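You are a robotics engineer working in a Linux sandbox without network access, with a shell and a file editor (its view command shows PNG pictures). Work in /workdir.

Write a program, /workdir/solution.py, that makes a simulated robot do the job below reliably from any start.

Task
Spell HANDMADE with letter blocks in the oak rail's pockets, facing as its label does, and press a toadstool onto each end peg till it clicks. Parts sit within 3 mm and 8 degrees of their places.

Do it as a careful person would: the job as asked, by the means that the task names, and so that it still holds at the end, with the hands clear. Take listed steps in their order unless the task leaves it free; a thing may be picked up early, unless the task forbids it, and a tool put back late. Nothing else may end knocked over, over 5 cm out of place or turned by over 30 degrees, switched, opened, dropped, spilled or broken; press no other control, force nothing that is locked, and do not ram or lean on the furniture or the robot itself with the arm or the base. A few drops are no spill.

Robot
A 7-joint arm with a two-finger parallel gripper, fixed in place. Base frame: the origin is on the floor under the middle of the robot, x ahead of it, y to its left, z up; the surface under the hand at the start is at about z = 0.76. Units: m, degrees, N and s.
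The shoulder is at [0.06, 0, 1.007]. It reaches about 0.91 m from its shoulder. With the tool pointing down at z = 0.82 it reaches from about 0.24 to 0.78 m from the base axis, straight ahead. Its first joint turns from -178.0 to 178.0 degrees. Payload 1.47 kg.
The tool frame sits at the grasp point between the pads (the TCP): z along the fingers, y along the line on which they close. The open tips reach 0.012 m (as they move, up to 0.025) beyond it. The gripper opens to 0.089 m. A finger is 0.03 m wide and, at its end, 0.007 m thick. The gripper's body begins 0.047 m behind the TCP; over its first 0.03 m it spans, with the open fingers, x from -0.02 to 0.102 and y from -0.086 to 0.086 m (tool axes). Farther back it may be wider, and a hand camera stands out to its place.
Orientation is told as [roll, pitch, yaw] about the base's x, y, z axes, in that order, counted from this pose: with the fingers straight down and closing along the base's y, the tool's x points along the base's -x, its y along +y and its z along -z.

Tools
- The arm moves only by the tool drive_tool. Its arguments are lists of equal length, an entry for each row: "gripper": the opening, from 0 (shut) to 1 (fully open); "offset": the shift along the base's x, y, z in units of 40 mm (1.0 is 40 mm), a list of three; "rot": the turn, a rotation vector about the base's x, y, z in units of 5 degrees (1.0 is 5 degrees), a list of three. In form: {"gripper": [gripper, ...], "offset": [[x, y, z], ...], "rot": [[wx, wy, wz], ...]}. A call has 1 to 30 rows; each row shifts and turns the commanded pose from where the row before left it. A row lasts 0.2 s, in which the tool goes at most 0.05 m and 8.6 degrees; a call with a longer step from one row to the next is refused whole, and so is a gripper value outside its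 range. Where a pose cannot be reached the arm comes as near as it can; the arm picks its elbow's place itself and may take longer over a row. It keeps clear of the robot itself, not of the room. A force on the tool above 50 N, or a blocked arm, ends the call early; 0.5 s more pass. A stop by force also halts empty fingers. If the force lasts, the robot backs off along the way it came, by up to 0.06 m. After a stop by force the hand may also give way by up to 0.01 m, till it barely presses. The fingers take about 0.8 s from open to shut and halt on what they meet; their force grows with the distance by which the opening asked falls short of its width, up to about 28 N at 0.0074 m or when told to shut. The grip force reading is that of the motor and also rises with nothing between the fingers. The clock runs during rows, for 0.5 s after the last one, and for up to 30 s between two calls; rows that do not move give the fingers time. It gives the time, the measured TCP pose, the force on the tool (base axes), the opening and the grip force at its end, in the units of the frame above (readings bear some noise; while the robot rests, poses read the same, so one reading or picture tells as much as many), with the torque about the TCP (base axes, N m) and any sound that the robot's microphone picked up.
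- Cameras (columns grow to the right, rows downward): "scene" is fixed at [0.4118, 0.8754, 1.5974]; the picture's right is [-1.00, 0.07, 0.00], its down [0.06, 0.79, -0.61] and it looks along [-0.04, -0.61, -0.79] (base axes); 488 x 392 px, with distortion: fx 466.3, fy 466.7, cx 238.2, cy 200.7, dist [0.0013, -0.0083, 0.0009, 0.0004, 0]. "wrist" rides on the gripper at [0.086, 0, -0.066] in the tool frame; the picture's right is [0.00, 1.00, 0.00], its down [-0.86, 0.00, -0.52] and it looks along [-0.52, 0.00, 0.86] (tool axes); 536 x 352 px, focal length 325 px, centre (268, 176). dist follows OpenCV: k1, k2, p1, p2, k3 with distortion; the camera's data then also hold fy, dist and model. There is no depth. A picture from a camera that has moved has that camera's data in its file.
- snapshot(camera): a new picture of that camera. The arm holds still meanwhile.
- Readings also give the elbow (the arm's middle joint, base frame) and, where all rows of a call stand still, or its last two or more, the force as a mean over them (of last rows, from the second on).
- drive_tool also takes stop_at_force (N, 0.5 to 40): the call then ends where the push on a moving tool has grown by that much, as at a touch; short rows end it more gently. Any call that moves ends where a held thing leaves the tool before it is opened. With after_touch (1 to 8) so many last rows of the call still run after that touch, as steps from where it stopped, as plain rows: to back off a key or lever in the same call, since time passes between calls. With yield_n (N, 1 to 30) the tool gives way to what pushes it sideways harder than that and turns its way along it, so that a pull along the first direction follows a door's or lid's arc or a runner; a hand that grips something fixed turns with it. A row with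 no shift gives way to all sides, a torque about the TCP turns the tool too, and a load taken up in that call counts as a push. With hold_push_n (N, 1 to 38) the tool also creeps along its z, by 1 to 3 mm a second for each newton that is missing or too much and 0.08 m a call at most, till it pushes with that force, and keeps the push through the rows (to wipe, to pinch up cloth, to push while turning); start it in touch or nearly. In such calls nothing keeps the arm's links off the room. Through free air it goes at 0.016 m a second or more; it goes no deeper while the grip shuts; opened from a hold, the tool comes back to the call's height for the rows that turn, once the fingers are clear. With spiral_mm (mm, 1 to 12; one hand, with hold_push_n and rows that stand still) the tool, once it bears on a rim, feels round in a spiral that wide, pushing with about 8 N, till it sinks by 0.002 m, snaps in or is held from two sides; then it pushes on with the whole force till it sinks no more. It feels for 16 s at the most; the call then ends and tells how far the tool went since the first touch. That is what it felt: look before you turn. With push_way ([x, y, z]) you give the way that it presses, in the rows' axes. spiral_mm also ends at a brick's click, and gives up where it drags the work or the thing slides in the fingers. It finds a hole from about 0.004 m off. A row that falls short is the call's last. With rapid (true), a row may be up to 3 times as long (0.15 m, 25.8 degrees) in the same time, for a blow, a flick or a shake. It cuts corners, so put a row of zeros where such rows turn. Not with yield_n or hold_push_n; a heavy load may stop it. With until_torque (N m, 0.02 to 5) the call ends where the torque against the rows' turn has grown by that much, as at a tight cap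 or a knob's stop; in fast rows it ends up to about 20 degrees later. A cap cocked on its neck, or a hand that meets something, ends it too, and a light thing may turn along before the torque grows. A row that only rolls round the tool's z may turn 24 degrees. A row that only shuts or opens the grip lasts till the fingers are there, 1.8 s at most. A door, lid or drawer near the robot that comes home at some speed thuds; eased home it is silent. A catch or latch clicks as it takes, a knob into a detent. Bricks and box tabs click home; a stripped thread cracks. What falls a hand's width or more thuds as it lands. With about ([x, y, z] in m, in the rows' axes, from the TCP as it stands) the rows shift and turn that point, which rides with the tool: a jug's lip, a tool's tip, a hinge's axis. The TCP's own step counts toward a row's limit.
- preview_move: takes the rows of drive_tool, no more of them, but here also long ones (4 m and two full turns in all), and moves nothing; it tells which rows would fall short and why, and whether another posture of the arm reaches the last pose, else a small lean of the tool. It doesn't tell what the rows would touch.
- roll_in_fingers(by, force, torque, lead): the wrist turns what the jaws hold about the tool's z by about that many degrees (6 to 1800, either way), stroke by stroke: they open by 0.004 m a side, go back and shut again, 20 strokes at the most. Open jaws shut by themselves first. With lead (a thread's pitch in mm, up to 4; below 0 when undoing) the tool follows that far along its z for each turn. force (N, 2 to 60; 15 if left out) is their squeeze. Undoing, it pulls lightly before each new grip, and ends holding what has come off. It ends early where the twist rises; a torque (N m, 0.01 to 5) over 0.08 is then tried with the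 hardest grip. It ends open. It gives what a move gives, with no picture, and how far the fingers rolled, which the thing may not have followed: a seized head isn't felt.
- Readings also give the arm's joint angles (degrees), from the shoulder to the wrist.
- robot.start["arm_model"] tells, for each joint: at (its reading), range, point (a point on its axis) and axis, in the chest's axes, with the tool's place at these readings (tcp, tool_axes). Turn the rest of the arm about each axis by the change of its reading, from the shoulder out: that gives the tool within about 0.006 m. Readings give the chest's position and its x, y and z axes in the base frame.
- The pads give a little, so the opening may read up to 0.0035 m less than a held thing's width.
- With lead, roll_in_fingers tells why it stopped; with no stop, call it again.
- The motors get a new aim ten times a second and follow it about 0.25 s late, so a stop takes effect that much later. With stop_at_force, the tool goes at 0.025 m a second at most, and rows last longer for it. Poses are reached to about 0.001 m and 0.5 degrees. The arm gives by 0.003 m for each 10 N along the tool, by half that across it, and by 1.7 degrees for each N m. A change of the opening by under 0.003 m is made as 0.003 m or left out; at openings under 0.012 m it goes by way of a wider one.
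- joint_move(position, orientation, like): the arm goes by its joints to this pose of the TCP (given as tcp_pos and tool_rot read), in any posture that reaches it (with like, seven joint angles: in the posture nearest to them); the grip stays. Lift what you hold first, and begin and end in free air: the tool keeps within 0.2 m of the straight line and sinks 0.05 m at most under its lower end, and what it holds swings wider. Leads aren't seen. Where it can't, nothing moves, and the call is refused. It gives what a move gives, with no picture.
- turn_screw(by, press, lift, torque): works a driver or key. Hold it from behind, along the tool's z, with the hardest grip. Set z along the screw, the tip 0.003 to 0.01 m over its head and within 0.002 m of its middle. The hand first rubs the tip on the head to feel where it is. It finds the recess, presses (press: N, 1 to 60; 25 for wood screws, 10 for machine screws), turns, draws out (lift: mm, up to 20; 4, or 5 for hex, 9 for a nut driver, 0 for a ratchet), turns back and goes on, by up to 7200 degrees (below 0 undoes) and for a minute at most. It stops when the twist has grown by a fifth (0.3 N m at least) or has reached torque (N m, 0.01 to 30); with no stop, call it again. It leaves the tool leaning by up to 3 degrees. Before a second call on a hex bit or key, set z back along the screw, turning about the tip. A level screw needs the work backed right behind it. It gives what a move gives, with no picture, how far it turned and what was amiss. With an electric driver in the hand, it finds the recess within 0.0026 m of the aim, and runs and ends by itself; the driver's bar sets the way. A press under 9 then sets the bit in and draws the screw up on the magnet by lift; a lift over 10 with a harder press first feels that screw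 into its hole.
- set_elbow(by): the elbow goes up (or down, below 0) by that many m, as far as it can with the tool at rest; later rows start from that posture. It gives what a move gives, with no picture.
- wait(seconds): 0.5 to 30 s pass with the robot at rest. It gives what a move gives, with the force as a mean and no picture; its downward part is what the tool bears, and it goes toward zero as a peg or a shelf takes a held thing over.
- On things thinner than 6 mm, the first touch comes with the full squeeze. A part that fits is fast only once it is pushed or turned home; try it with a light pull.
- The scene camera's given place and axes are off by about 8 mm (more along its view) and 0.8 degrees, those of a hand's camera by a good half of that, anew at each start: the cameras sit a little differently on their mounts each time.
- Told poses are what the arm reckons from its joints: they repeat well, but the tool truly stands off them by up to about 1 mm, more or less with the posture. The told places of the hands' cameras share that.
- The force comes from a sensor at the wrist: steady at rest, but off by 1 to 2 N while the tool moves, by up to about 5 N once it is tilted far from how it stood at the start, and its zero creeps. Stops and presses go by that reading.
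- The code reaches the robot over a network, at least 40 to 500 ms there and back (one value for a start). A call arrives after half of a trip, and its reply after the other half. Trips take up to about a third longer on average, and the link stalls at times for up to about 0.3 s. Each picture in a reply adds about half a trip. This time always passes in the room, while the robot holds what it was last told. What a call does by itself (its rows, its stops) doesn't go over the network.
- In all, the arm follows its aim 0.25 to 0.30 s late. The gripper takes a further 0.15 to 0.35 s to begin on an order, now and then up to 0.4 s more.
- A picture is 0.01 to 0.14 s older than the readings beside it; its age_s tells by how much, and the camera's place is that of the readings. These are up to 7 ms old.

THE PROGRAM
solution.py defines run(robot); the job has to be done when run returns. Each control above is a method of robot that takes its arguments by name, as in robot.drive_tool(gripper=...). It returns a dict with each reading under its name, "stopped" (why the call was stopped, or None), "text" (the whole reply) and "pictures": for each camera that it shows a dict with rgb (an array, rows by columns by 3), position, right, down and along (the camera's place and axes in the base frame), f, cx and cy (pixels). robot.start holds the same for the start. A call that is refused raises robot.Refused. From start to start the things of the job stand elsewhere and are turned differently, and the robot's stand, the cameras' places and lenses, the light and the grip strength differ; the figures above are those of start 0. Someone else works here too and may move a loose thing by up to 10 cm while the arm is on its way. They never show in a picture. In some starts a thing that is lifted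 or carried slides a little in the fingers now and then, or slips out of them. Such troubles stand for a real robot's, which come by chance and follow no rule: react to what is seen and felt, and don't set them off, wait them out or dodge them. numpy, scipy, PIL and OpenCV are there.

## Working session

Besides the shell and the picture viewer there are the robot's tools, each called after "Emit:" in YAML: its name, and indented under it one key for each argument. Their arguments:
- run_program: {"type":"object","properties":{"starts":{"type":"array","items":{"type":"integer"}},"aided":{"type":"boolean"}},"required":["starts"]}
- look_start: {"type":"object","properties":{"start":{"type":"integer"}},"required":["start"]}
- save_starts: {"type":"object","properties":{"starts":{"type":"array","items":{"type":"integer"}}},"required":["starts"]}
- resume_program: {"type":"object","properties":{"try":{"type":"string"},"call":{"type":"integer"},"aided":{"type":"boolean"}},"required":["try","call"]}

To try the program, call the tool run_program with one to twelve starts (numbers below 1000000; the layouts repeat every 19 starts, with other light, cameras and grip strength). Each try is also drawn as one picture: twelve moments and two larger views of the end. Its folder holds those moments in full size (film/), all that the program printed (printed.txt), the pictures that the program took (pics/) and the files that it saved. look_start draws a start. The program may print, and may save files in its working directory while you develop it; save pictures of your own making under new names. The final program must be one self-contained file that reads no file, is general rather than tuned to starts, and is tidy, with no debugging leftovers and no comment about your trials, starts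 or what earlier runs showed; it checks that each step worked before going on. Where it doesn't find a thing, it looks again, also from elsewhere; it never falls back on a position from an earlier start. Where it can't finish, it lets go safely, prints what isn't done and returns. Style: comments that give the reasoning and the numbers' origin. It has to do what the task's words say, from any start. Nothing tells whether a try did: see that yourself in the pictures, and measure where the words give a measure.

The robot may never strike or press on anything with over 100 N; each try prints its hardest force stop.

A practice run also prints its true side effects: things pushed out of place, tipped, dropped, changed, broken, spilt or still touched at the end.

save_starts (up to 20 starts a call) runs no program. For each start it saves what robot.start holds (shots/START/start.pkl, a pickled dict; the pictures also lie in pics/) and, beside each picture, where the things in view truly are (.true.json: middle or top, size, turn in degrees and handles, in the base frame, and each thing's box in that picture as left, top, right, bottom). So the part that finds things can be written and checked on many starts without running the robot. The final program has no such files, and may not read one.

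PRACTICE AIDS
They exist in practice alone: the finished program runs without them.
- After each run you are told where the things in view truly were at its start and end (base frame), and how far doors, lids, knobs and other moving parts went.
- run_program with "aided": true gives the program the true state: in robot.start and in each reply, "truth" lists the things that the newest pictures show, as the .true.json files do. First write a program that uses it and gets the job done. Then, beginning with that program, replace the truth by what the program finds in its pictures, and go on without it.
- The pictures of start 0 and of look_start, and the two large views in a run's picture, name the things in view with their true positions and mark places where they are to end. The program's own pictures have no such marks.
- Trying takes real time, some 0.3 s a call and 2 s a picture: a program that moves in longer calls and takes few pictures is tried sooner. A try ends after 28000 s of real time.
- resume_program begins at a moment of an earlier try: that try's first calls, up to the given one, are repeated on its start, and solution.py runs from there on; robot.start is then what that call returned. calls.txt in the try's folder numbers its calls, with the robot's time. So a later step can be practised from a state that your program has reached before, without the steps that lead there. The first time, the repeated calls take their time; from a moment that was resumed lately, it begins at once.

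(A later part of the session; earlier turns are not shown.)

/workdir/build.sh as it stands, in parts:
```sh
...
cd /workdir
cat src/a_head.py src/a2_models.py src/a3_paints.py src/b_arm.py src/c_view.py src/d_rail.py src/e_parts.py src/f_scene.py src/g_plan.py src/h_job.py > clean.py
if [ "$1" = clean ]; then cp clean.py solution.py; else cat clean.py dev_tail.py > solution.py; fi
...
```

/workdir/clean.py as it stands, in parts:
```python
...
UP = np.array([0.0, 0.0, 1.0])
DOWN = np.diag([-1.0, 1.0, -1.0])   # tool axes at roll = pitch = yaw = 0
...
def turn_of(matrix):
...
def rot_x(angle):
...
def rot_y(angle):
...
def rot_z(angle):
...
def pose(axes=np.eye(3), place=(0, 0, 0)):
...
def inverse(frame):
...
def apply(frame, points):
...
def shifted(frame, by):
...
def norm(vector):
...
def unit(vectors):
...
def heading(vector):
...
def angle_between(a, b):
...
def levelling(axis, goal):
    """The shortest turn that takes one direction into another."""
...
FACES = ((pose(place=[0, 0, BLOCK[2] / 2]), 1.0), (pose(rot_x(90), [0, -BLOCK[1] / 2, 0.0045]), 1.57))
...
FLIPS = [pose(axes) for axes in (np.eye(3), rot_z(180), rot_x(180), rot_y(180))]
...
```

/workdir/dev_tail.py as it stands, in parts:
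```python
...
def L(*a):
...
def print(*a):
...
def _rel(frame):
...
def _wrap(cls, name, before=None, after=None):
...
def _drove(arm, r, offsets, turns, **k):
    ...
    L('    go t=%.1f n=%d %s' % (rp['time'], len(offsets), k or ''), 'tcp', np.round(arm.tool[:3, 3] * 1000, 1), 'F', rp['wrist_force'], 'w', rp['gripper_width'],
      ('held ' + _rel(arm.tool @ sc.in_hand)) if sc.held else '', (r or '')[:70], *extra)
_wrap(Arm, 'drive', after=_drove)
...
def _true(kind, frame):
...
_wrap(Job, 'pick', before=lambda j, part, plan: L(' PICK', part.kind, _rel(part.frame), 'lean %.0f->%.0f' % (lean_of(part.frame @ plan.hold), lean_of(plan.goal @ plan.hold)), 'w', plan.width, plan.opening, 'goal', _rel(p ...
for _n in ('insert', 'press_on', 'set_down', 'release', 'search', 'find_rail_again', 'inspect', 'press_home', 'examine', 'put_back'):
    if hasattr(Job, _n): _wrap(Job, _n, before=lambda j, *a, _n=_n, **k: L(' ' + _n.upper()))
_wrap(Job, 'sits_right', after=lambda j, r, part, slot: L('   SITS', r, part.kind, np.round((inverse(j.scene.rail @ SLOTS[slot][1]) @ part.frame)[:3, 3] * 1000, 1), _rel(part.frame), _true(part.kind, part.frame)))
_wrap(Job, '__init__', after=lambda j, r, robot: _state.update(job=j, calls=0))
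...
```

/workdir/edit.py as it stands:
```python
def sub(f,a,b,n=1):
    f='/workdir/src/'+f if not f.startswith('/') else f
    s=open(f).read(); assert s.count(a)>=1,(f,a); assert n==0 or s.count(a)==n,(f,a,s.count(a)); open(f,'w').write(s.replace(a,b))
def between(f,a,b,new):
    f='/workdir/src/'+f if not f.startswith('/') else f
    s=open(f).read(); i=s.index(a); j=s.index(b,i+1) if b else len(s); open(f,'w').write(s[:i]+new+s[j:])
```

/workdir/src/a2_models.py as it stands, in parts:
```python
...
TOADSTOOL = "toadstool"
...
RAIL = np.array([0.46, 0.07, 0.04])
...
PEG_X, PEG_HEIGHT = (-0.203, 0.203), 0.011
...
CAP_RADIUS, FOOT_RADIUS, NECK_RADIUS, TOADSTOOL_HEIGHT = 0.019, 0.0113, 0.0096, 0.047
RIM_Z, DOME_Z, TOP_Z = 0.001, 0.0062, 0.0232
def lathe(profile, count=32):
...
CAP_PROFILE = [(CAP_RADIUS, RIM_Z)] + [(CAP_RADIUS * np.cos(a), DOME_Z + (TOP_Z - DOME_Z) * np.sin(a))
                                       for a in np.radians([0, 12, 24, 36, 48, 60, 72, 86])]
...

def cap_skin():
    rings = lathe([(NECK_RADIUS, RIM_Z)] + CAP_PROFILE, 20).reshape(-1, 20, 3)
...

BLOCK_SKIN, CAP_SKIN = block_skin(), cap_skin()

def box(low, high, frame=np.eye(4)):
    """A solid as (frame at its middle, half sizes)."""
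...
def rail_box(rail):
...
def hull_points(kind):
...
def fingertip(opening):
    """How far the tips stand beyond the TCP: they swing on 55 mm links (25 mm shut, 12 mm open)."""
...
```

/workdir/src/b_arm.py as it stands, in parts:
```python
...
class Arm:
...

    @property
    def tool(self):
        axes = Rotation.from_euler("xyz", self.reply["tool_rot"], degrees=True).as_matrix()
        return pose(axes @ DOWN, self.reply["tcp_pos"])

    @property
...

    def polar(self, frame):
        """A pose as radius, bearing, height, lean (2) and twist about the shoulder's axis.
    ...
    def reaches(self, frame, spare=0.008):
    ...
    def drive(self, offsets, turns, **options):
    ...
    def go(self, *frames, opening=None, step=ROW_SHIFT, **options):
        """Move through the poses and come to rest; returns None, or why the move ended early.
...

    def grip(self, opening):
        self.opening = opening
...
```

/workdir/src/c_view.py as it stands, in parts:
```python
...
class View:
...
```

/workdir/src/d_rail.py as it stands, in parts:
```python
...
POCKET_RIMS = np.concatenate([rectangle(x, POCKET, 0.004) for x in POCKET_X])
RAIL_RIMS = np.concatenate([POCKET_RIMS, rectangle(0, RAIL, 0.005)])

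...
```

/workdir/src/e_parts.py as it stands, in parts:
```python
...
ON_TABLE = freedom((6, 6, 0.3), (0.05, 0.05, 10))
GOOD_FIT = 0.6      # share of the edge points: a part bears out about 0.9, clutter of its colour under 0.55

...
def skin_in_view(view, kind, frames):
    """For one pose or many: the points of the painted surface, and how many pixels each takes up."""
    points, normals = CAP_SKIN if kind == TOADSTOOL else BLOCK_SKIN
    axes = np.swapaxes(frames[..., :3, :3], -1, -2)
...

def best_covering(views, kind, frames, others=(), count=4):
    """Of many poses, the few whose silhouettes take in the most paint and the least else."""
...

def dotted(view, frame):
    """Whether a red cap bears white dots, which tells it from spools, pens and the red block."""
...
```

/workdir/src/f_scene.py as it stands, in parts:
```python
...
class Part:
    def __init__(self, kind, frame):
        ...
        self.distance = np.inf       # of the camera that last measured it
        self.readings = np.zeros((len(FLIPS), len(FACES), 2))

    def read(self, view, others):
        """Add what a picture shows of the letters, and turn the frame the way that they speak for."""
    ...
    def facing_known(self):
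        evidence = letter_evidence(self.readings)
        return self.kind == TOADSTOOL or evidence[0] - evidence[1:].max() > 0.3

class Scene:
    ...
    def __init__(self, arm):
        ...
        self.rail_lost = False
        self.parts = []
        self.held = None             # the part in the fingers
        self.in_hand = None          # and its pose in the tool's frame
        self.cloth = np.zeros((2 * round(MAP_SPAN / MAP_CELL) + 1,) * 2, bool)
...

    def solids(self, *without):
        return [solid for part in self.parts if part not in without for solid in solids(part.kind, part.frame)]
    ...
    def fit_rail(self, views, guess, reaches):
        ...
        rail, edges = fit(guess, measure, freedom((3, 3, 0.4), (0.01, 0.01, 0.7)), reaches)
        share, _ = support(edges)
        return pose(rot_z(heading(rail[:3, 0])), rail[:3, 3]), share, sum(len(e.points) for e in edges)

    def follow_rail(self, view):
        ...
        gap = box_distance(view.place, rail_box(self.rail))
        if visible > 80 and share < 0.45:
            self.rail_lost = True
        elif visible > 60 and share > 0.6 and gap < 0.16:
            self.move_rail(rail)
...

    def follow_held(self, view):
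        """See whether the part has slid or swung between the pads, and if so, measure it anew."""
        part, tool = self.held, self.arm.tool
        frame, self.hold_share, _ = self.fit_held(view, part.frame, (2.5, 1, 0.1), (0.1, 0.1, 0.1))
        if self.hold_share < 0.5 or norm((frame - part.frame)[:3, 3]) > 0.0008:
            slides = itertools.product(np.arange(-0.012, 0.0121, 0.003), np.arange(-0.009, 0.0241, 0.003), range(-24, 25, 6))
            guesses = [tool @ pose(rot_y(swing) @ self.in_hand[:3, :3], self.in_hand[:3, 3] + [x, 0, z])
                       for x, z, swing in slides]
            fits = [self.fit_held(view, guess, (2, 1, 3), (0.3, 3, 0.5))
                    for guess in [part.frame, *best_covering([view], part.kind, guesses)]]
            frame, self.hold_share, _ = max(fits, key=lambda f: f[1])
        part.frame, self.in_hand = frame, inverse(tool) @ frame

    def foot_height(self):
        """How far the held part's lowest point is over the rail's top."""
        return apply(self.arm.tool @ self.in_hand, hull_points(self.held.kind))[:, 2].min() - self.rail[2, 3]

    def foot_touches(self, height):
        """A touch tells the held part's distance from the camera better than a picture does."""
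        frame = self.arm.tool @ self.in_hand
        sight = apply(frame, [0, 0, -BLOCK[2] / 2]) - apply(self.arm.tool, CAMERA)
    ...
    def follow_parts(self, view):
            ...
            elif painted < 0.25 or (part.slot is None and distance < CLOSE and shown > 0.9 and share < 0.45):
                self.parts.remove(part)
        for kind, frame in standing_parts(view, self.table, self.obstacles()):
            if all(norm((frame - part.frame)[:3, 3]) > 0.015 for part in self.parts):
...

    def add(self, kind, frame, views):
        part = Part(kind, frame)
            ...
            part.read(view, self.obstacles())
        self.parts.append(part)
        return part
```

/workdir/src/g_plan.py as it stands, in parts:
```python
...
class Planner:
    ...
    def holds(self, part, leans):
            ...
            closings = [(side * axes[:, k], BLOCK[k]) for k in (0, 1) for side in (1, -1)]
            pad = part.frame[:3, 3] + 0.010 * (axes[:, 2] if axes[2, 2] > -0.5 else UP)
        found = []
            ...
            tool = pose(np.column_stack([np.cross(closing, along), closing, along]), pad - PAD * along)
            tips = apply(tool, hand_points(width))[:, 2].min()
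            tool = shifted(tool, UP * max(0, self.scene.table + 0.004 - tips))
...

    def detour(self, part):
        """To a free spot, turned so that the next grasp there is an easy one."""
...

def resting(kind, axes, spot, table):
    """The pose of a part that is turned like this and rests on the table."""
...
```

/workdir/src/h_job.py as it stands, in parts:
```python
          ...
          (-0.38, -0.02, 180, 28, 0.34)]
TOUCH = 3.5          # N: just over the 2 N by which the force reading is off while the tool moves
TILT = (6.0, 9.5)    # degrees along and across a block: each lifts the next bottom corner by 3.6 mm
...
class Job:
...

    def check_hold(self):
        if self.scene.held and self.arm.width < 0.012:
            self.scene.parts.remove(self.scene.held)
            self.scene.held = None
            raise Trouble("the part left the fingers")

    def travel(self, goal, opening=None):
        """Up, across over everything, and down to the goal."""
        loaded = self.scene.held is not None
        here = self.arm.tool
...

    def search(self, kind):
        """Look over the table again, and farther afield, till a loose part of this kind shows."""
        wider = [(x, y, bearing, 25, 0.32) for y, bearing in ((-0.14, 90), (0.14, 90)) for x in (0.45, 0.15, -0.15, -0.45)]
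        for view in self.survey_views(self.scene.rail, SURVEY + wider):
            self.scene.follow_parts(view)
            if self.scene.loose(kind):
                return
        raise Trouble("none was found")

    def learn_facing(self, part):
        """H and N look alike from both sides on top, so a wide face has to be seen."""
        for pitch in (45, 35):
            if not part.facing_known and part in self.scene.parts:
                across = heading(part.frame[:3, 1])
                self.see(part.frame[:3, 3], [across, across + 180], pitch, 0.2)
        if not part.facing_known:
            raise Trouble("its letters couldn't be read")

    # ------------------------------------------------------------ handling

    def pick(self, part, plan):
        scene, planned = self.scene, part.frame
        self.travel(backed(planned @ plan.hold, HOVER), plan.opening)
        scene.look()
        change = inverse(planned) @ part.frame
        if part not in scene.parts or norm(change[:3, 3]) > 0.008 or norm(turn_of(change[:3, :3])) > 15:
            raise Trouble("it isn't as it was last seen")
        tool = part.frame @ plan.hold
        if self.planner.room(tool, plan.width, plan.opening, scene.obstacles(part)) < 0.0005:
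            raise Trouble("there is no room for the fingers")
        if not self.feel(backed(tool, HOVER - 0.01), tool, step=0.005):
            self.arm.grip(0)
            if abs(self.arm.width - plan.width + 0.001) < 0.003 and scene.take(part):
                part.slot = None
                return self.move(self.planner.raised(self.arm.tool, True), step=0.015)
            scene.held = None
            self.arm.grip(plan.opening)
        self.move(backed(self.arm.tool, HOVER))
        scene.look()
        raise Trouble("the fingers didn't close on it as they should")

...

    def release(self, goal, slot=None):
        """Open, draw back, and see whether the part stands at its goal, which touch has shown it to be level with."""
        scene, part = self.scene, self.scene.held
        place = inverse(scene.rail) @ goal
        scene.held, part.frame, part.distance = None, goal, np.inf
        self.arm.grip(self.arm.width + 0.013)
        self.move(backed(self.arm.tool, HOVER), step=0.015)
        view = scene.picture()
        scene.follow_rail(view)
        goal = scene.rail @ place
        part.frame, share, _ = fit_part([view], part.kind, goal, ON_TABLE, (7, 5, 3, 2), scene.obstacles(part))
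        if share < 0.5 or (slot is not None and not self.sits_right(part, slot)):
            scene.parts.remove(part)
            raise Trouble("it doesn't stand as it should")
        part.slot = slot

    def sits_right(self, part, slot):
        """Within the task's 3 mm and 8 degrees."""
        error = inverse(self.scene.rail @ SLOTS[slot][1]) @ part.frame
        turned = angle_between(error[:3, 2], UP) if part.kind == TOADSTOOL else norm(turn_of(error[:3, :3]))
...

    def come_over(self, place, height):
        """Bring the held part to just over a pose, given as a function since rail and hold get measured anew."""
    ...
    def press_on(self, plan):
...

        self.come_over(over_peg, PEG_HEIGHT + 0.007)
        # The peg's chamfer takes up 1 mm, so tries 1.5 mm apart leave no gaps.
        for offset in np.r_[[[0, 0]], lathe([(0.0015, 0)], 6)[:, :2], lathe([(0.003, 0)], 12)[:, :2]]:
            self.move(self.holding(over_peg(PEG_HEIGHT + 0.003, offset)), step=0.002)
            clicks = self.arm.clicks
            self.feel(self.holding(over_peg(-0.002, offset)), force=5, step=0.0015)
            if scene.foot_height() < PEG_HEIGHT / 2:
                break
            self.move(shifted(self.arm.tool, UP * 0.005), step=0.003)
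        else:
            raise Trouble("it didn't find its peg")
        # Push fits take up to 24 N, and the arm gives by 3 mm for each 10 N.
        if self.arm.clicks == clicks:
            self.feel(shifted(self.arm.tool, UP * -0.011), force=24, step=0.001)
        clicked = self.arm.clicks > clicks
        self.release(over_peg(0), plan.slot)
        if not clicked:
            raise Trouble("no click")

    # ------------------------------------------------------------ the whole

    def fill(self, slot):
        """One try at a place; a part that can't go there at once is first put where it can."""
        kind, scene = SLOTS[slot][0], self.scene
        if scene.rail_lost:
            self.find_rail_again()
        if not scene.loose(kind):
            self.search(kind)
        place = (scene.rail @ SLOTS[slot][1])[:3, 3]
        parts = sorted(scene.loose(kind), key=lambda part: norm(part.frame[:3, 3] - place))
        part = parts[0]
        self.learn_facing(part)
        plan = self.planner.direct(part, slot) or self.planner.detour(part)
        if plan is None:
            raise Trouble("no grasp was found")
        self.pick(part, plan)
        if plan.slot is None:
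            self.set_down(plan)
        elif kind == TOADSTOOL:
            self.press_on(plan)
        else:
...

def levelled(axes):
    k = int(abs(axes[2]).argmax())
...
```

```bash
cd /workdir && python3 - <<'EOF'
from edit import *
sub('d_rail.py','rectangle(0, RAIL, 0.005)','rectangle(0, RAIL, 0.004)')
# stem skin + covering with two bodies
between('a2_models.py','def cap_skin','def box(','''def lathe_skin(profile):
    rings = lathe(profile, 20).reshape(-1, 20, 3)
    a, b = rings[:-1], rings[1:]
    c, d = np.roll(a, -1, axis=1), np.roll(b, -1, axis=1)
    return ((a + b + c + d) / 4).reshape(-1, 3), (np.cross(d - a, b - c) / 2).reshape(-1, 3)


SKINS = collections.defaultdict(block_skin, {
    TOADSTOOL: lathe_skin([(NECK_RADIUS, RIM_Z)] + CAP_PROFILE),
    "stem": lathe_skin([(0, -TOADSTOOL_HEIGHT / 2), *zip(np.linspace(FOOT_RADIUS, NECK_RADIUS, 5),
                                                         np.linspace(-TOADSTOOL_HEIGHT / 2, RIM_Z, 5))])})


''')
sub('e_parts.py','CAP_SKIN if kind == TOADSTOOL else BLOCK_SKIN','SKINS[kind]')
between('e_parts.py','def best_covering','def dotted','''class Covering:
    """Scores many poses at once by how much paint, and how little else, their silhouettes take in."""

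    def __init__(self, views, kind, others=()):
        self.layers = []
        for view in views:
            # Closing the mask makes letters and dots a part of the painted body.
            paint = cv2.morphologyEx(view.paint(kind), cv2.MORPH_CLOSE, np.ones((9, 9)))
            free = view.uncovered(others, margin=0)
            free[[0, -1]] = free[:, [0, -1]] = 0
            self.layers.append((view, kind, (2 * paint - 1) * free))
            if kind == TOADSTOOL:
                self.layers.append((view, "stem", (2 * view.paint("stem") - 1) * free * (1 - paint)))

    def best(self, frames, count):
        frames, score = np.array(frames), 0
        for view, body, gain in self.layers:
            points, areas = skin_in_view(view, body, frames)
            score = score + (areas * view.sample(gain, view.project(points))).sum(axis=1)
        return frames[np.argsort(-score)[:count]]

    def climb(self, frame):
        """The best pose near by, found in ever smaller steps."""
        for size in (1, 1, 1, 0.5, 0.5, 0.5, 0.25, 0.25):
            for scale in (freedom((4, 4, 4), (0, 0, 0)), freedom((0, 0, 0), (10, 10, 10))):
                frame = self.best([moved(frame, size * scale * np.tile(step, 2), np.eye(3)) for step in STEPS], 1)[0]
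        return frame


''')
sub('e_parts.py','''GOOD_FIT =''','''STEPS = np.array(list(itertools.product((0, -1, 1), repeat=3)))
GOOD_FIT =''')
s=open('src/e_parts.py').read()
s+='''def paint_patches(view, kind, table, others):
    """Middles of the patches of a paint that are about as large as a part and that no known part explains."""
    paint = cv2.morphologyEx(view.paint(kind), cv2.MORPH_CLOSE, np.ones((5, 5))) * view.uncovered(others)
    mask = cv2.morphologyEx((paint > 0.6).astype(np.uint8), cv2.MORPH_OPEN, np.ones((5, 5)))
    _, _, stats, middles = cv2.connectedComponentsWithStats(mask)
    for pixels, middle in zip(stats[1:, cv2.CC_STAT_AREA], middles[1:]):
        place = view.on_level(middle, table + 0.02)
        depth = (place - view.place) @ view.frame[:3, 2]
        # A block shows 750 to 2200 square mm; less if it is partly hidden, more if it lies on the rail.
        if 0.0003 < pixels * (depth / view.focal) ** 2 < 0.004 and depth < 0.5:
            yield place


def crossing(views, places):
    """The point nearest to the lines from each camera through its place."""
    across = [np.eye(3) - np.outer(*[unit(place - view.place)] * 2) for view, place in zip(views, places)]
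    pull = 0.02 * np.eye(3)      # keeps the answer near the places where the lines are all but parallel
    return np.linalg.solve(sum(across) + pull, sum(a @ p for a, p in zip(across, places)) + pull @ places[0])


def any_pose(views, kind, middle, others, rail):
    """The pose of a part that may lie or lean in any way, with the share of its edges that agree."""
    if kind == TOADSTOOL:
        turns = [rot_z(a) @ rot_x(b) for b in range(0, 181, 18) for a in range(0, 360, 15)]
        starts = [pose(axes, middle - axes[:, 2] * DOME_Z) for axes in turns]
    else:
        turns = itertools.product(range(0, 360, 15), range(0, 91, 15), range(0, 180, 15))
        starts = [pose(rot_z(a) @ rot_x(b) @ rot_z(c), middle) for a, b, c in turns if b or not c]
    covering, tried, fits = Covering(views, kind, others), [], []
    for start in covering.best(starts, 150):
        if len(tried) < 8 and all(abs(np.diag(start[:3, :3].T @ other[:3, :3])).min() < 0.9 for other in tried):
            tried.append(start)
            fits.append(fit_part(views, kind, covering.climb(start), freedom((4, 4, 4), (8, 8, 8)), (7, 5, 4, 3, 2),
                                 others + [rail]))
    return max(fits, key=lambda f: f[1] * f[2])[:2]


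def levelled(axes):
    """The axes turned so that the one nearest to the vertical is vertical."""
    k = abs(axes[2]).argmax()
    return levelling(axes[:, k] * np.sign(axes[2, k]), UP) @ axes


def resting(kind, axes, spot, table):
    """The pose of a part that is turned like this and rests on the table."""
    return pose(axes, [*spot[:2], table - (hull_points(kind) @ axes[2]).min()])


'''
open('src/e_parts.py','w').write(s)
between('g_plan.py','def resting',None,'')
between('h_job.py','def levelled','def run','')

# scene
sub('f_scene.py','''        self.readings = np.zeros((len(FLIPS), len(FACES), 2))
''','''        self.readings = np.zeros((len(FLIPS), len(FACES), 2))
        self.clicked = False
''')
sub('f_scene.py','''        return self.kind == TOADSTOOL or evidence[0] - evidence[1:].max() > 0.3''','''        return self.kind == TOADSTOOL or (evidence[0] > 0.15 and evidence[0] - evidence[1:].max() > 0.3)''')
sub('f_scene.py','''        self.parts = []
''','''        self.parts = []
        self.last_seen = {}          # by kind: where a part went missing
''')
sub('f_scene.py','''    def solids(self, *without):''','''    def lacks(self, kind):
        return sum(part.kind == kind for part in self.parts) < sum(wanted == kind for wanted, _ in SLOTS)

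    def lose(self, part):
        self.parts.remove(part)
        self.last_seen[part.kind] = part.frame[:3, 3]

    def solids(self, *without):''')
sub('f_scene.py','''                self.parts.remove(part)
        for kind''','''                self.lose(part)
        for kind''')
sub('f_scene.py','''        share, _ = support(edges)
        return pose(rot_z(heading(rail[:3, 0])), rail[:3, 3]), share, sum(len(e.points) for e in edges)''','''        own = edges[:len(views)]
        return pose(rot_z(heading(rail[:3, 0])), rail[:3, 3]), support(own)[0], sum(len(e.points) for e in own)''')
sub('f_scene.py','''        if visible > 80 and share < 0.45:
            self.rail_lost = True
        elif visible > 60 and share > 0.6 and gap < 0.16:''','''        if visible > 40 and share < 0.4:
            self.rail_lost = True
        elif visible > 20 and share > 0.65 and gap < 0.2:''')
between('f_scene.py','    def follow_held','    def foot_height','''    def follow_held(self, view):
        """Measure the held part anew: it may have slid or swung between the pads."""
        part, tool = self.held, self.arm.tool
        slides = itertools.product(np.arange(-0.012, 0.0121, 0.003), np.arange(-0.009, 0.0241, 0.003), range(-24, 25, 8))
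        guesses = [tool @ pose(rot_y(swing) @ self.in_hand[:3, :3], self.in_hand[:3, 3] + [x, 0, z])
                   for x, z, swing in slides]
        fits = [self.fit_held(view, part.frame, (2, 1.5, 0.3), (0.1, 0.3, 0.1))]
        fits += [self.fit_held(view, guess, (2, 1.5, 2), (0.2, 2, 0.3))
                 for guess in [part.frame, *Covering([view], part.kind).best(guesses, 5)]]

        def merit(fitted):
            """Agreeing edges, less about a tenth for each 6 degrees or 6 mm of change along the fingers."""
            change = inverse(tool) @ fitted[0]
            swing = norm(turn_of(change[:3, :3] @ self.in_hand[:3, :3].T))
            return fitted[1] * fitted[2] / (1 + swing / 60 + min(abs(change[2, 3] - self.in_hand[2, 3]), 0.006) / 0.06)

        part.frame, self.hold_share, _ = max(fits, key=merit)
        self.in_hand = inverse(tool) @ part.frame

''')
sub('f_scene.py','''    def add(self, kind, frame, views):''','''    def identify(self, kind, views, place):
        """Add the part of this kind that the pictures show near a place, however it lies."""
        others = self.solids()
        patches = [min(paint_patches(view, kind, self.table, others), key=lambda p: norm(p - place), default=None)
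                   for view in views]
        seen = [(view, patch) for view, patch in zip(views, patches) if patch is not None and norm(patch - place) < 0.06]
        if not seen:
            return
        frame, share = any_pose(views, kind, crossing(*zip(*seen)), others, rail_box(self.rail))
        flat = resting(kind, levelled(frame[:3, :3]), frame[:3, 3], self.table)
        if norm((flat - frame)[:3, 3]) < 0.004 and norm(turn_of(flat[:3, :3].T @ frame[:3, :3])) < 7:
            frame, share, _ = fit_part(views, kind, flat, ON_TABLE, (5, 4, 3, 2), self.obstacles())
        marked = kind != TOADSTOOL or any(dotted(view, frame) for view in views)
        if marked and share > 0.55 and max(cover(view, kind, frame, self.obstacles())[1] for view in views) > 0.45:
            self.add(kind, frame, views)

    def add(self, kind, frame, views):''')
sub('f_scene.py','''        self.parts.append(part)
        return part
''','''        self.parts.append(part)
''')

# planner
sub('g_plan.py','''            pad = part.frame[:3, 3] + 0.010 * (axes[:, 2] if axes[2, 2] > -0.5 else UP)''','''            pad = part.frame[:3, 3] + 0.0135 * (axes[:, 2] if axes[2, 2] > -0.5 else UP)''')
sub('g_plan.py','''            tips = apply(tool,''','''            if part.kind != TOADSTOOL:
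                # 2.5 mm nearer to the camera, the block's far edge is in the picture too.
                tool = tool @ pose(place=[-0.0025, 0, 0])
            tips = apply(tool,''')
between('g_plan.py','    def detour',None,'''    def ways_down(self, part, holds):
        """(cost, plan) for standing the part up on a free spot or, as a step toward that, laying it there."""
        rail_yaw, options = heading(self.scene.rail[:3, 0]), []
        for spot_cost, spot in self.free_spots(part):
            # Standing, it is best turned as it will be in the rail; lying, with its top toward the robot.
            turns = [(abs(np.sin(np.radians(a))), rot_z(rail_yaw + a)) for a in range(0, 360, 30)]
            if part.frame[2, 2] < 0.9 or part is self.scene.held:
                inward = heading(self.arm.shoulder - spot)
                turns += [(20 + abs(a) / 20, rot_z(inward + a) @ rot_y(90) @ rot_z(roll))
                          for a in (0, 30, -30, 60, -60) for roll in range(0, 360, 90)]
            for turn_cost, axes in turns:
                goal = resting(part.kind, axes, spot, self.scene.table)
                for cost, hold, width, opening in holds:
                    lean = angle_between(axes @ hold[:3, 2], -UP)
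                    if lean < 62 and abs(axes[2] @ hold[:3, 1]) < 0.2:
                        options.append((cost + spot_cost + turn_cost + lean / 10, Plan(hold, width, opening, goal, None)))
        return options

    def detour(self, part):
        return self.first_workable(part, self.ways_down(part, self.holds(part, range(-60, 61, 5))))

    def way_back(self):
        """Somewhere to put the held part down as it is held."""
        width = round(self.arm.width, 3)
        held = [(0, inverse(self.scene.in_hand), width, width + 0.012)]
        return self.first_workable(self.scene.held, self.ways_down(self.scene.held, held))


''')

# job
between('h_job.py','    def check_hold','    def travel','''    def check_hold(self):
        scene = self.scene
        if scene.held and (self.arm.width < 0.012 or "left" in str(self.arm.reply["stopped"])):
            scene.held.frame = self.arm.tool @ scene.in_hand
            scene.lose(scene.held)
            scene.held = None
            raise Trouble("it slipped out of the fingers")

''')
between('h_job.py','    def search','    # ------------------------------------------------------------ handling','''    def search(self, kind):
        """Look for a missing part: where it was last seen, then over the table and farther afield."""
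        scene, examined = self.scene, []
        near = scene.last_seen.get(kind)
        stations = []
        if near is not None:
            x, y, _ = apply(inverse(scene.rail), near)
            stations = [(x, y, 0, 20, 0.3), (x, y, 180, 20, 0.3), (x, y, 90, 20, 0.38)]
        stations += SURVEY + [(x, y, 90, 25, 0.34) for y, way in ((-0.16, 1), (0.18, -1)) for x in way * np.array([-0.45, -0.15, 0.15, 0.45])]
        for view in self.survey_views(scene.rail, stations):
            scene.follow_parts(view)
            patches = list(paint_patches(view, kind, scene.table, scene.solids()))
            for place in sorted(patches, key=lambda p: norm(p - (view.place if near is None else near))):
                if scene.lacks(kind) and all(norm(place - other) > 0.035 for other in examined):
                    examined.append(place)
                    self.examine(kind, place)
            if not scene.lacks(kind):
                return

    def examine(self, kind, place):
        """Two near pictures from different sides give a part's pose, however it lies."""
        outward, views = heading(place - self.arm.shoulder), []
        for bearing in (outward - 55, outward + 55):
            view = self.see(place, [bearing], 30, 0.21)
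            views += [view] if view else []
            if not self.scene.lacks(kind):
                return
        if views:
            self.scene.identify(kind, views, place)

    def learn_facing(self, part):
        """H and N look alike from both sides on top, and a lying block may hide a letter: see its other faces."""
        sides = [heading(part.frame[:3, k]) for k in (1, 2) if abs(part.frame[2, k]) < 0.8]
        for bearings in [[side, side + 180] for side in sides] + [[side + turned] for side in sides for turned in (20, 200)]:
            if not part.facing_known and part in self.scene.parts:
                self.see(part.frame[:3, 3], bearings, 45, 0.2)
        if part not in self.scene.parts:
            raise Trouble("it isn't where it was")

''')
between('h_job.py','    def release','    def come_over','''    def release(self, goal, slot=None):
        """Open, draw back, and see whether the part still stands at its goal."""
        scene, part = self.scene, self.scene.held
        place = inverse(scene.rail) @ goal
        scene.held, part.frame, part.distance = None, goal, np.inf
        self.arm.grip(self.arm.width + 0.013)
        self.move(backed(self.arm.tool, HOVER), step=0.015)
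        view = scene.picture()
        scene.follow_rail(view)
        goal = goal if slot is None else scene.rail @ place
        frame, share, _ = fit_part([view], part.kind, goal, ON_TABLE, (7, 5, 3, 2), scene.obstacles(part))
        # Touch has shown it to be home. Had it come up again onto the rim, it would seem 7 mm off.
        if share < 0.45 or (slot is not None and norm((frame - goal)[:3, 3]) > 0.0045):
            scene.lose(part)
            raise Trouble("it doesn't stand as it should")
        part.frame, part.slot = frame if slot is None else goal, slot
        part.read(view, scene.obstacles(part))

''')
between('h_job.py','        self.come_over(over_peg',None,'''        self.come_over(over_peg, PEG_HEIGHT + 0.007)
        part, clicks = scene.held, self.arm.clicks
        # The peg's chamfer takes up 1 mm, so tries 1.5 mm apart leave no gaps.
        for k, offset in enumerate(np.r_[[[0, 0]] * 2, lathe([(0.0015, 0)], 6)[:, :2], lathe([(0.003, 0)], 12)[:, :2]]):
            self.move(self.holding(over_peg(PEG_HEIGHT + 0.003, offset)), step=0.002)
            self.feel(self.holding(over_peg(-0.004, offset)), force=5, step=0.0015)
            if scene.foot_height() < PEG_HEIGHT / 2:
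                break
            scene.foot_touches(PEG_HEIGHT)
            self.move(shifted(self.arm.tool, UP * 0.006), step=0.003)
            if k == 0:
                scene.look()
        else:
            raise Trouble("it didn't find its peg")
        part.clicked = self.arm.clicks > clicks or self.press()
        self.release(over_peg(0), plan.slot)

    def press(self):
        """Push down till a click is heard, and let off again; tells whether it was.

        The arm gives, so each step of 2.5 mm adds 4 to 8 N. Push fits take 24 N at the most, and
        one that is nearly home has 2 mm to go: beyond that the cap is sliding in the fingers."""
        arm, clicks, level, steps = self.arm, self.arm.clicks, self.arm.tool[2, 3], 0
        while arm.clicks == clicks and arm.push < 30 and level - arm.tool[2, 3] < 0.006 and steps < 12:
            steps += 1
            arm.nudge(UP * -0.0025)
        arm.nudge(UP * 0.0025 * (steps - 1))
        return arm.clicks > clicks

    def press_on_top(self, part):
        """Shut fingers can push harder than a grip on the cap holds."""
        top = apply(part.frame, [0, 0, TOP_Z])
        outward = rot_z(heading(top - self.arm.shoulder))
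        leaned = (outward @ rot_y(-lean) @ rot_z(-90) @ DOWN for lean in range(0, 31, 5))
        tools = (pose(axes, top - axes[:, 2] * fingertip(0)) for axes in leaned)
        tool = next((t for t in tools if self.arm.reaches(self.planner.raised(t, False))), None)
        if tool is None:
            raise Trouble("it is out of reach")
        self.travel(shifted(tool, UP * 0.015), 0)
        part.clicked = self.feel(shifted(tool, UP * -0.006)) and self.press()
        self.move(shifted(self.arm.tool, UP * 0.02))

    def put_back(self):
        """Be rid of a held part without dropping it."""
        for _ in range(3):
            try:
                plan = self.scene.held and self.planner.way_back()
                if plan:
                    self.set_down(plan)
            except Trouble:
                continue
        if self.scene.held:
            self.arm.go(shifted(self.arm.tool, UP * (self.scene.table - self.arm.tool[2, 3])), step=0.004, stop_at_force=TOUCH)
            self.scene.lose(self.scene.held)
            self.scene.held = None
            self.arm.grip(self.arm.width + 0.013)
            self.arm.go(backed(self.arm.tool, HOVER), step=0.015)

    # ------------------------------------------------------------ the whole

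    def done(self, slot):
        part = self.scene.seated(slot)
        return part is not None and (part.kind != TOADSTOOL or part.clicked)

    def fill(self, slot):
        """One try at a place; a part that can't go there at once is first put where it can."""
        kind, scene = SLOTS[slot][0], self.scene
        if scene.rail_lost:
            self.find_rail_again()
        if scene.seated(slot):
            return self.press_on_top(scene.seated(slot))
        if scene.lacks(kind):
            self.search(kind)
        if not scene.loose(kind):
            raise Trouble("none was found")
        # Of two alike, the nearer one; a part that lies on the rail is thus cleared first.
        place = (scene.rail @ SLOTS[slot][1])[:3, 3]
        for part in sorted(scene.loose(kind), key=lambda p: norm(p.frame[:3, 3] - place) - (p.frame[2, 3] > place[2] - 0.01)):
            self.learn_facing(part)
            plan = (part.facing_known and self.planner.direct(part, slot)) or self.planner.detour(part)
            if plan:
                self.pick(part, plan)
                place_it = self.set_down if plan.slot is None else self.press_on if kind == TOADSTOOL else self.insert
                return place_it(plan)
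        raise Trouble("no grasp was found")

    def inspect(self):
        """Read the sign from the label's side; what is missing or faces away is to be done again."""
        scene = self.scene
        for x in (0.12, -0.12):
            self.see(apply(scene.rail, [x, 0, 0.02]), [heading(scene.rail[:3, 1])], 45, 0.24)
            if scene.rail_lost:
                self.find_rail_again()
        for part in scene.parts:
            if part.slot is not None and part.kind != TOADSTOOL and part.frame[:3, 1] @ scene.rail[:3, 1] < 0:
                part.slot = None

    def work(self):
        for _ in range(3):
            if self.scene.rail is None:
                self.attempt("rail", self.survey)
        for _ in range(3 if self.scene.rail is not None else 0):
            for slot, (kind, _) in enumerate(SLOTS):
                for _ in range(TRIES):
                    if not self.done(slot):
                        self.attempt(kind, self.fill, slot)
            self.attempt("sign", self.inspect)
            if all(map(self.done, range(len(SLOTS)))):
                break

    def attempt(self, what, step, *arguments):
        try:
            step(*arguments)
        except (Trouble, self.robot.Refused) as trouble:
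            print(f"{what}: {trouble}")
            self.put_back()

    def finish(self):
        self.put_back()
        self.arm.go(self.planner.raised(self.arm.tool, True))
        left = [f"{kind} (place {slot + 1})" for slot, (kind, _) in enumerate(SLOTS) if not self.done(slot)]
        print("Not done: " + ", ".join(left) if left else "HANDMADE is spelt and both toadstools have clicked home.")


def run(robot):
    job = Job(robot)
    try:
        job.work()
    finally:
        job.finish()
''')
sub('h_job.py','''TOUCH = 3.5''','''TRIES = 7            # for each place: turning a block that stands on its head takes three of them
TOUCH = 3.5''')
sub('b_arm.py','''    def grip(self, opening):''','''    def nudge(self, by):
        """Shift the commanded pose; against something firm, that changes the push instead of the place."""
        self.drive([(by / 4 / 0.04).tolist()] * 4, [[0, 0, 0]] * 4)

    def grip(self, opening):''')
sub('b_arm.py','''    def polar(self, frame):''','''    @property
    def push(self):
        return norm(self.reply["wrist_force"])

    def polar(self, frame):''')
sub('/workdir/dev_tail.py',"_wrap(Job, 'sits_right', after=lambda j, r, part, slot: L('   SITS', r, part.kind, np.round((inverse(j.scene.rail @ SLOTS[slot][1]) @ part.frame)[:3, 3] * 1000, 1), _rel(part.frame), _true(part.kind, part.frame)))",
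"""_fit_part = fit_part
def fit_part(views, kind, frame, sigma, reaches=(4, 3, 2), *a, **k):
    r = _fit_part(views, kind, frame, sigma, reaches, *a, **k)
    import sys
    who = sys._getframe(1).f_code.co_name
    if who in ('release', 'identify', 'any_pose'): L('   FIT', who, kind, _rel(r[0]), 'moved', np.round((r[0] - frame)[:3, 3] * 1000, 1), 'share %.2f n %d' % r[1:], _true(kind, r[0]))
    return r""")
sub('/workdir/dev_tail.py',"'press_home'","'press_on_top'")
sub('/workdir/dev_tail.py',"(r or '')[:70]","(r or '')[:110]")
EOF
./build.sh
cat > chk.py <<'EOF'
"""summary of runs: chk.py prefix"""
import sys,glob,re
for d in sorted(glob.glob('/workdir/runs/%s*'%sys.argv[1]),key=lambda d:int(d.split('start')[-1])):
    try: L=open(d+'/log.txt').read()
    except Exception: print(d,'no log'); continue
    print(d.split('/')[-1],'pics',L.count('  PIC'),'picks',L.count(' PICK'),'setdown',L.count(' SET_DOWN'),'search',L.count(' SEARCH'),'railagain',L.count('FIND_RAIL'),'top',L.count('PRESS_ON_TOP'),'snap',L.count('heard: snap'),'heard',sorted(set(re.findall('heard: (.*)',L))-{'snap'}),
      'ins tries',[s.split(' RELEASE')[0].count("'stop_at_force': 6") for s in L.split(' INSERT')[1:]],'peg',[s.split(' RELEASE')[0].count("'stop_at_force': 5") for s in L.split(' PRESS_ON\n')[1:]],'TB' if 'Traceback' in L else '',re.findall('END (.*)',L))
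EOF
```

```text
1727 clean.py
```

Emit:
run_program:
  starts: [1,3,5,15]
  aided: true

```text
start 1: the program ran to its end; ended at 421 s after 214 calls; force stops 0; side effects: none; picture: runs/010_start1/film.png
truly, at the start (base frame, m): oak sign rail middle [0.318, 0.365, 0.785], turned -47.0 degrees; red letter block middle [0.598, 0.118, 0.785], turned -140.0 degrees; blue letter block middle [0.008, 0.472, 0.785], turned -176.0 degrees; green letter block middle [0.5, 0.317, 0.785], turned 114.0 degrees; orange letter block middle [0.587, 0.037, 0.785], turned 143.0 degrees; purple letter block middle [0.036, 0.533, 0.785], turned 57.0 degrees; blue letter block middle [0.385, 0.19, 0.785], turned -144.0 degrees; orange letter block middle [0.091, 0.383, 0.785], turned -172.0 degrees; pink letter block middle [0.407, 0.127, 0.785], turned 149.0 degrees; wooden toadstool middle [0.138, 0.567, 0.783], turned 62.0 degrees; wooden toadstool middle [0.531, 0.157, 0.783], turned -52.0 degrees; teal letter block middle [0.226, 0.262, 0.785], turned -65.0 degrees; blue gift card middle [0.573, 0.354, 0.76], turned -54.0 degrees
truly, at the end (base frame, m): oak sign rail middle [0.318, 0.362, 0.785], turned -47.0 degrees; red letter block middle [0.212, 0.474, 0.813], turned -47.0 degrees; blue letter block middle [0.243, 0.442, 0.813], turned -47.0 degrees; green letter block middle [0.273, 0.41, 0.813], turned -47.0 degrees; orange letter block middle [0.395, 0.283, 0.813], turned -47.0 degrees; purple letter block middle [0.334, 0.346, 0.813], turned -46.0 degrees; blue letter block middle [0.364, 0.315, 0.813], turned -46.0 degrees; orange letter block middle [0.303, 0.378, 0.813], turned -47.0 degrees; pink letter block middle [0.424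, 0.25, 0.813], turned -47.0 degrees; wooden toadstool middle [0.179, 0.51, 0.824], turned 85.0 degrees; wooden toadstool middle [0.458, 0.215, 0.824], turned -141.0 degrees; black letter block middle [0.078, 0.488, 0.785], turned -39.0 degrees; teal letter block middle [0.226, 0.262, 0.785], turned -65.0 degrees; bag of carded green buttons middle [0.358, 0.55, 0.765], turned -31.0 degrees; bag of carded blue buttons middle [0.268, 0.658, 0.765], turned -50.0 degrees; cream gift card middle [0.456, 0.442, 0.76], turned -31.0 degrees
HANDMADE is spelt and both toadstools have clicked home.

start 3: the program ran to its end; ended at 434 s after 213 calls; force stops 0; side effects: none; picture: runs/010_start3/film.png
truly, at the start (base frame, m): oak sign rail middle [0.479, 0.421, 0.785], turned -44.0 degrees; red letter block middle [0.647, 0.173, 0.785], turned 171.0 degrees; blue letter block middle [0.222, 0.631, 0.785], turned 98.0 degrees; green letter block middle [0.483, 0.523, 0.785], turned 59.0 degrees; orange letter block middle [0.631, 0.375, 0.785], turned 100.0 degrees; purple letter block middle [0.256, 0.764, 0.785], turned -119.0 degrees; blue letter block middle [0.445, 0.315, 0.785], turned 158.0 degrees; orange letter block middle [0.129, 0.571, 0.785], turned 114.0 degrees; pink letter block middle [0.48, 0.243, 0.785], turned -161.0 degrees; wooden toadstool middle [0.268, 0.464, 0.783], turned 142.0 degrees; wooden toadstool middle [0.527, 0.186, 0.783], turned 138.0 degrees; teal letter block middle [0.332, 0.368, 0.785], turned -65.0 degrees
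truly, at the end (base frame, m): oak sign rail middle [0.479, 0.421, 0.785], turned -44.0 degrees; red letter block middle [0.368, 0.527, 0.813], turned -43.0 degrees; blue letter block middle [0.528, 0.375, 0.813], turned -44.0 degrees; green letter block middle [0.432, 0.466, 0.813], turned -44.0 degrees; orange letter block middle [0.463, 0.436, 0.813], turned -44.0 degrees; purple letter block middle [0.495, 0.406, 0.813], turned -44.0 degrees; blue letter block middle [0.4, 0.496, 0.813], turned -44.0 degrees; orange letter block middle [0.559, 0.345, 0.813], turned -44.0 degrees; pink letter block middle [0.591, 0.315, 0.813], turned -43.0 degrees; wooden toadstool middle [0.332, 0.561, 0.824], turned -178.0 degrees; wooden toadstool middle [0.626, 0.281, 0.824], turned -149.0 degrees; teal letter block middle [0.332, 0.368, 0.785], turned -65.0 degrees; black letter block middle [0.184, 0.594, 0.785], turned -39.0 degrees; bag of carded green buttons middle [0.464, 0.656, 0.765], turned -31.0 degrees; cream gift card middle [0.562, 0.548, 0.76], turned -31.0 degrees; bag of carded blue buttons middle [0.374, 0.764, 0.765], turned -50.0 degrees
HANDMADE is spelt and both toadstools have clicked home.

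start 5: the program ran to its end; ended at 451 s after 222 calls; force stops 0; side effects: none; picture: runs/010_start5/film.png
truly, at the start (base frame, m): oak sign rail middle [0.293, 0.411, 0.785], turned -44.0 degrees; red letter block middle [0.397, 0.168, 0.785], turned -38.0 degrees; blue letter block middle [0.086, 0.51, 0.785], turned -141.0 degrees; green letter block middle [-0.035, 0.604, 0.785], turned 169.0 degrees; orange letter block middle [0.273, 0.214, 0.785], turned 141.0 degrees; purple letter block middle [0.091, 0.735, 0.785], turned -142.0 degrees; blue letter block middle [0.265, 0.306, 0.785], turned 131.0 degrees; orange letter block middle [0.217, 0.357, 0.785], turned -76.0 degrees; pink letter block middle [0.429, 0.379, 0.785], turned 106.0 degrees; wooden toadstool middle [0.132, 0.43, 0.783], turned 4.0 degrees; wooden toadstool middle [0.559, 0.173, 0.783], turned 110.0 degrees; black letter block middle [0.007, 0.559, 0.785], turned -39.0 degrees; teal letter block middle [0.155, 0.332, 0.785], turned -65.0 degrees; bag of carded green buttons middle [0.288, 0.62, 0.765], turned -31.0 degrees; bag of carded blue buttons middle [0.198, 0.728, 0.765], turned -50.0 degrees; cream gift card middle [0.385, 0.513, 0.76], turned -31.0 degrees
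truly, at the end (base frame, m): oak sign rail middle [0.292, 0.411, 0.785], turned -44.0 degrees; red letter block middle [0.182, 0.52, 0.813], turned -44.0 degrees; blue letter block middle [0.215, 0.488, 0.813], turned -44.0 degrees; green letter block middle [0.245, 0.457, 0.813], turned -44.0 degrees; orange letter block middle [0.372, 0.334, 0.813], turned -44.0 degrees; purple letter block middle [0.309, 0.396, 0.813], turned -44.0 degrees; blue letter block middle [0.34, 0.366, 0.813], turned -44.0 degrees; orange letter block middle [0.277, 0.426, 0.813], turned -44.0 degrees; pink letter block middle [0.402, 0.303, 0.813], turned -44.0 degrees; wooden toadstool middle [0.147, 0.553, 0.824], turned 36.0 degrees; wooden toadstool middle [0.437, 0.269, 0.824], turned -99.0 degrees; teal letter block middle [0.155, 0.332, 0.785], turned -65.0 degrees; black letter block middle [0.007, 0.559, 0.785], turned -39.0 degrees; bag of carded green buttons middle [0.288, 0.62, 0.765], turned -31.0 degrees; cream gift card middle [0.385, 0.513, 0.76], turned -31.0 degrees; bag of carded blue buttons middle [0.198, 0.728, 0.765], turned -50.0 degrees
HANDMADE is spelt and both toadstools have clicked home.

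start 15: the program ran to its end; ended at 422 s after 218 calls; force stops 0; side effects: none; picture: runs/010_start15/film.png
truly, at the start (base frame, m): oak sign rail middle [0.431, 0.532, 0.785], turned -45.0 degrees; red letter block middle [0.184, 0.588, 0.785], turned -148.0 degrees; blue letter block middle [0.421, 0.431, 0.785], turned 73.0 degrees; green letter block middle [0.452, 0.35, 0.785], turned -176.0 degrees; orange letter block middle [0.652, 0.412, 0.785], turned -119.0 degrees; purple letter block middle [0.113, 0.656, 0.785], turned 126.0 degrees; blue letter block middle [0.254, 0.567, 0.785], turned 142.0 degrees; orange letter block middle [0.516, 0.555, 0.785], turned -133.0 degrees; pink letter block middle [0.469, 0.264, 0.785], turned -138.0 degrees; wooden toadstool middle [0.232, 0.783, 0.783], turned -72.0 degrees; wooden toadstool middle [0.647, 0.323, 0.783], turned -67.0 degrees
truly, at the end (base frame, m): oak sign rail middle [0.43, 0.53, 0.785], turned -45.0 degrees; red letter block middle [0.321, 0.638, 0.813], turned -45.0 degrees; blue letter block middle [0.477, 0.483, 0.813], turned -45.0 degrees; green letter block middle [0.383, 0.576, 0.813], turned -45.0 degrees; orange letter block middle [0.508, 0.452, 0.813], turned -45.0 degrees; purple letter block middle [0.446, 0.514, 0.813], turned -45.0 degrees; blue letter block middle [0.352, 0.607, 0.813], turned -45.0 degrees; orange letter block middle [0.414, 0.546, 0.813], turned -44.0 degrees; pink letter block middle [0.54, 0.421, 0.813], turned -44.0 degrees; wooden toadstool middle [0.286, 0.673, 0.824], turned -41.0 degrees; wooden toadstool middle [0.574, 0.387, 0.824], turned -123.0 degrees; teal letter block middle [0.332, 0.439, 0.785], turned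 -65.0 degrees; black letter block middle [0.184, 0.665, 0.785], turned -39.0 degrees; bag of carded green buttons middle [0.464, 0.726, 0.765], turned -31.0 degrees; bag of carded blue buttons middle [0.374, 0.835, 0.765], turned -50.0 degrees; cream gift card middle [0.562, 0.619, 0.76], turned -31.0 degrees
HANDMADE is spelt and both toadstools have clicked home.
```

```bash
cd /workdir && python3 chk.py 010; cp clean.py good_010.py; grep -hE "PICK" runs/010_start3/log.txt | cut -c1-150; grep -hE "held [A-Za-z]+ slid" runs/010_*/log.txt | awk '{print}' | python3 -c "
import sys,re,numpy as np
for l in sys.stdin:
    a=[np.array(x.split(),float) for x in re.findall(r'\[([^\]]*)\]',l)]
    sh=float(re.search('share (\S+)',l)[1])
    if sh<0.6 or abs(a[0]).max()>2.5 or abs(a[1]).max()>2 or (len(a)>2 and abs(a[2]).max()>2.5): print(l.strip())
"; grep -h "FIT release" runs/010_*/log.txt | awk '{print}' | python3 -c "
import sys,re,numpy as np
M=[];S=[]
for l in sys.stdin:
    M.append(np.array(re.search(r'moved \[([^\]]*)\]',l)[1].split(),float));S.append(float(re.search('share (\S+)',l)[1]))
print(np.sort(np.linalg.norm(M,axis=1))[-8:].round(1),np.sort(S)[:8])"
```

```text
010_start1 pics 67 picks 10 setdown 0 search 0 railagain 0 top 0 snap 2 heard [] ins tries [1, 1, 1, 1, 1, 1, 1, 1] peg [1, 1]  ['cpu 37']
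010_start3 pics 65 picks 10 setdown 0 search 0 railagain 0 top 0 snap 2 heard [] ins tries [1, 1, 1, 1, 1, 1, 1, 1] peg [1, 1]  ['cpu 32']
010_start5 pics 68 picks 10 setdown 0 search 0 railagain 0 top 0 snap 2 heard [] ins tries [1, 1, 1, 1, 1, 1, 1, 1] peg [2, 1]  ['cpu 36']
010_start15 pics 66 picks 10 setdown 0 search 0 railagain 0 top 0 snap 2 heard [] ins tries [1, 1, 1, 1, 1, 1, 1, 1] peg [1, 1]  ['cpu 35']
 PICK H [291.5 -62.6 -15. ][  -0.    -0.  -145.5] lean 0->0 w 0.022 0.038 goal [-154.    0.   13.][0. 0. 0.] 0 cpu 12
 PICK A [ 48.  -99.3 -15.1][   0.    -0.  -158.4] lean 0->0 w 0.022 0.038 goal [-110.    0.   13.][0. 0. 0.] 1 cpu 14
 PICK N [-68.2  78.6 -15.1][  0.   -0.1 102.9] lean 0->0 w 0.022 0.038 goal [-66.   0.  13.][0. 0. 0.] 2 cpu 16
 PICK D [140.5  72.8 -15.3][  0.  -0. 144.] lean 5->5 w 0.022 0.038 goal [-22.   0.  13.][0. 0. 0.] 3 cpu 18
 PICK M [-399.6   95.7  -15.2][  0.    0.  -76.3] lean 25->25 w 0.022 0.038 goal [22.  0. 13.][0. 0. 0.] 4 cpu 21
 PICK A [-330.3  -25.3  -15.4][  0.   -0.  141.7] lean 0->0 w 0.022 0.038 goal [66.  0. 13.][0. 0. 0.] 5 cpu 22
 PICK D [-356.9 -133.7  -15.2][  0.   -0.  158.2] lean 0->0 w 0.022 0.038 goal [110.   0.  13.][0. 0. 0.] 6 cpu 23
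 PICK E [ 123.3 -129.3  -15.6][   0.1   -0.  -113.2] lean 0->0 w 0.022 0.038 goal [154.   0.  13.][0. 0. 0.] 7 cpu 24
 PICK toadstool [-183.9 -116.6  -16. ][ 0.  -0.  41.5] lean 0->0 w 0.038 0.054 goal [-203.     0.    23.5][ 0.  0. 80.] 8 cpu 27
 PICK toadstool [ 196.4 -138.   -17. ][-0.   0.  45.4] lean 0->0 w 0.038 0.054 goal [203.    0.   23.5][  0.   0. 120.] 9 cpu 28
held N slid [-2.6 -0.2 -0.3] [-0.1 -0.5 -0. ] share 0.94 err [-0.6  1.   0.9] yaw -46/-46 tilt 12/11
held A slid [-0.7 -1.6  0.1] [-0.3  0.5  0.1] share 0.58 err [-2.2 -0.  -0.3] yaw -145/-144 tilt 1/0
held A slid [ 3.   1.6 -0.9] [-0.2 -1.9  0.1] share 0.89 err [-0.8  1.2  0.6] yaw -47/-46 tilt 10/11
held D slid [-2.7 -0.6 -0.2] [ 0.1 -0.4  0.1] share 0.84 err [-0.8  0.4 -0.1] yaw -47/-47 tilt 11/11
held A slid [ 0.   3.  -0.6] [-0.  -0.4 -0. ] share 0.90 err [-2.4 -0.9  0.2] yaw -45/-44 tilt 11/11
held N slid [-1.   2.7 -0.1] [-0.1 -0.3 -0. ] share 0.84 err [-1.7 -0.4  0.7] yaw -44/-44 tilt 11/11
held M slid [ 0.5  3.1 -1.1] [ 0.2 -0.5 -0.7] share 0.86 err [-1.7 -1.1  0.9] yaw -44/-44 tilt 12/11
held E slid [-0.5 -0.5  0. ] [ 0.   0.4 -0. ] share 0.84 err [-2.7 -1.1 -0.2] yaw -139/-139 tilt 0/0
held E slid [ 2.7 -1.9 -0.6] [-0.2 -1.2  0.7] share 0.90 err [-1.9 -0.9 -0.5] yaw -46/-45 tilt 11/11
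held toadstool slid [-0.5  0.2 -0.3] [ 0.2  0.1 -0. ] share 0.89 err [-2.8 -0.4 -0.4] yaw 11/-67 tilt 0/0
held H slid [ 2.7 -1.1 -0.4] [ 0.  -0.7  0.1] share 0.93 err [ 1.4 -0.8  0.5] yaw -44/-44 tilt 12/11
held D slid [-1.   0.2  0.7] [ 0.   2.3 -0.1] share 0.95 err [ 0.6  0.2 -0.3] yaw -43/-44 tilt 13/12
held M slid [ 0.4 -1.9  2.9] [-0.  -1.5  0.1] share 0.93 err [0.6 1.3 0.6] yaw -45/-45 tilt 12/13
held M slid [ 0.7  0.2 -0.3] [ 0.2 -2.5  0.3] share 0.95 err [0.6 0.8 0.2] yaw -45/-45 tilt 12/12
held D slid [-1.1 -2.6 -1.3] [ 0.1 -0.8  0.2] share 0.97 err [1.2 0.9 1.2] yaw -45/-44 tilt 12/11
held E slid [ 2.5 -2.1 -0.1] [-0.   0.6 -0. ] share 0.54 err [ 1.7 -2.3  7.8] yaw -44/-43 tilt 11/10
held E slid [-2.2 -0.   7.4] [ 0.2 -6.3  0.5] share 0.89 err [0.6 1.1 0.8] yaw -44/-43 tilt 10/10
held toadstool slid [-0.5 -2.8 -1. ] [ 0.1  0.1 -0.1] share 0.90 err [0.2 0.8 0.7] yaw 156/-99 tilt 0/0
[0.7 0.7 0.8 0.8 0.8 0.9 1.  1.1] [0.68 0.71 0.72 0.73 0.73 0.74 0.75 0.77]<string>:5: SyntaxWarning: invalid escape sequence '\S'
<string>:5: SyntaxWarning: invalid escape sequence '\S'
```

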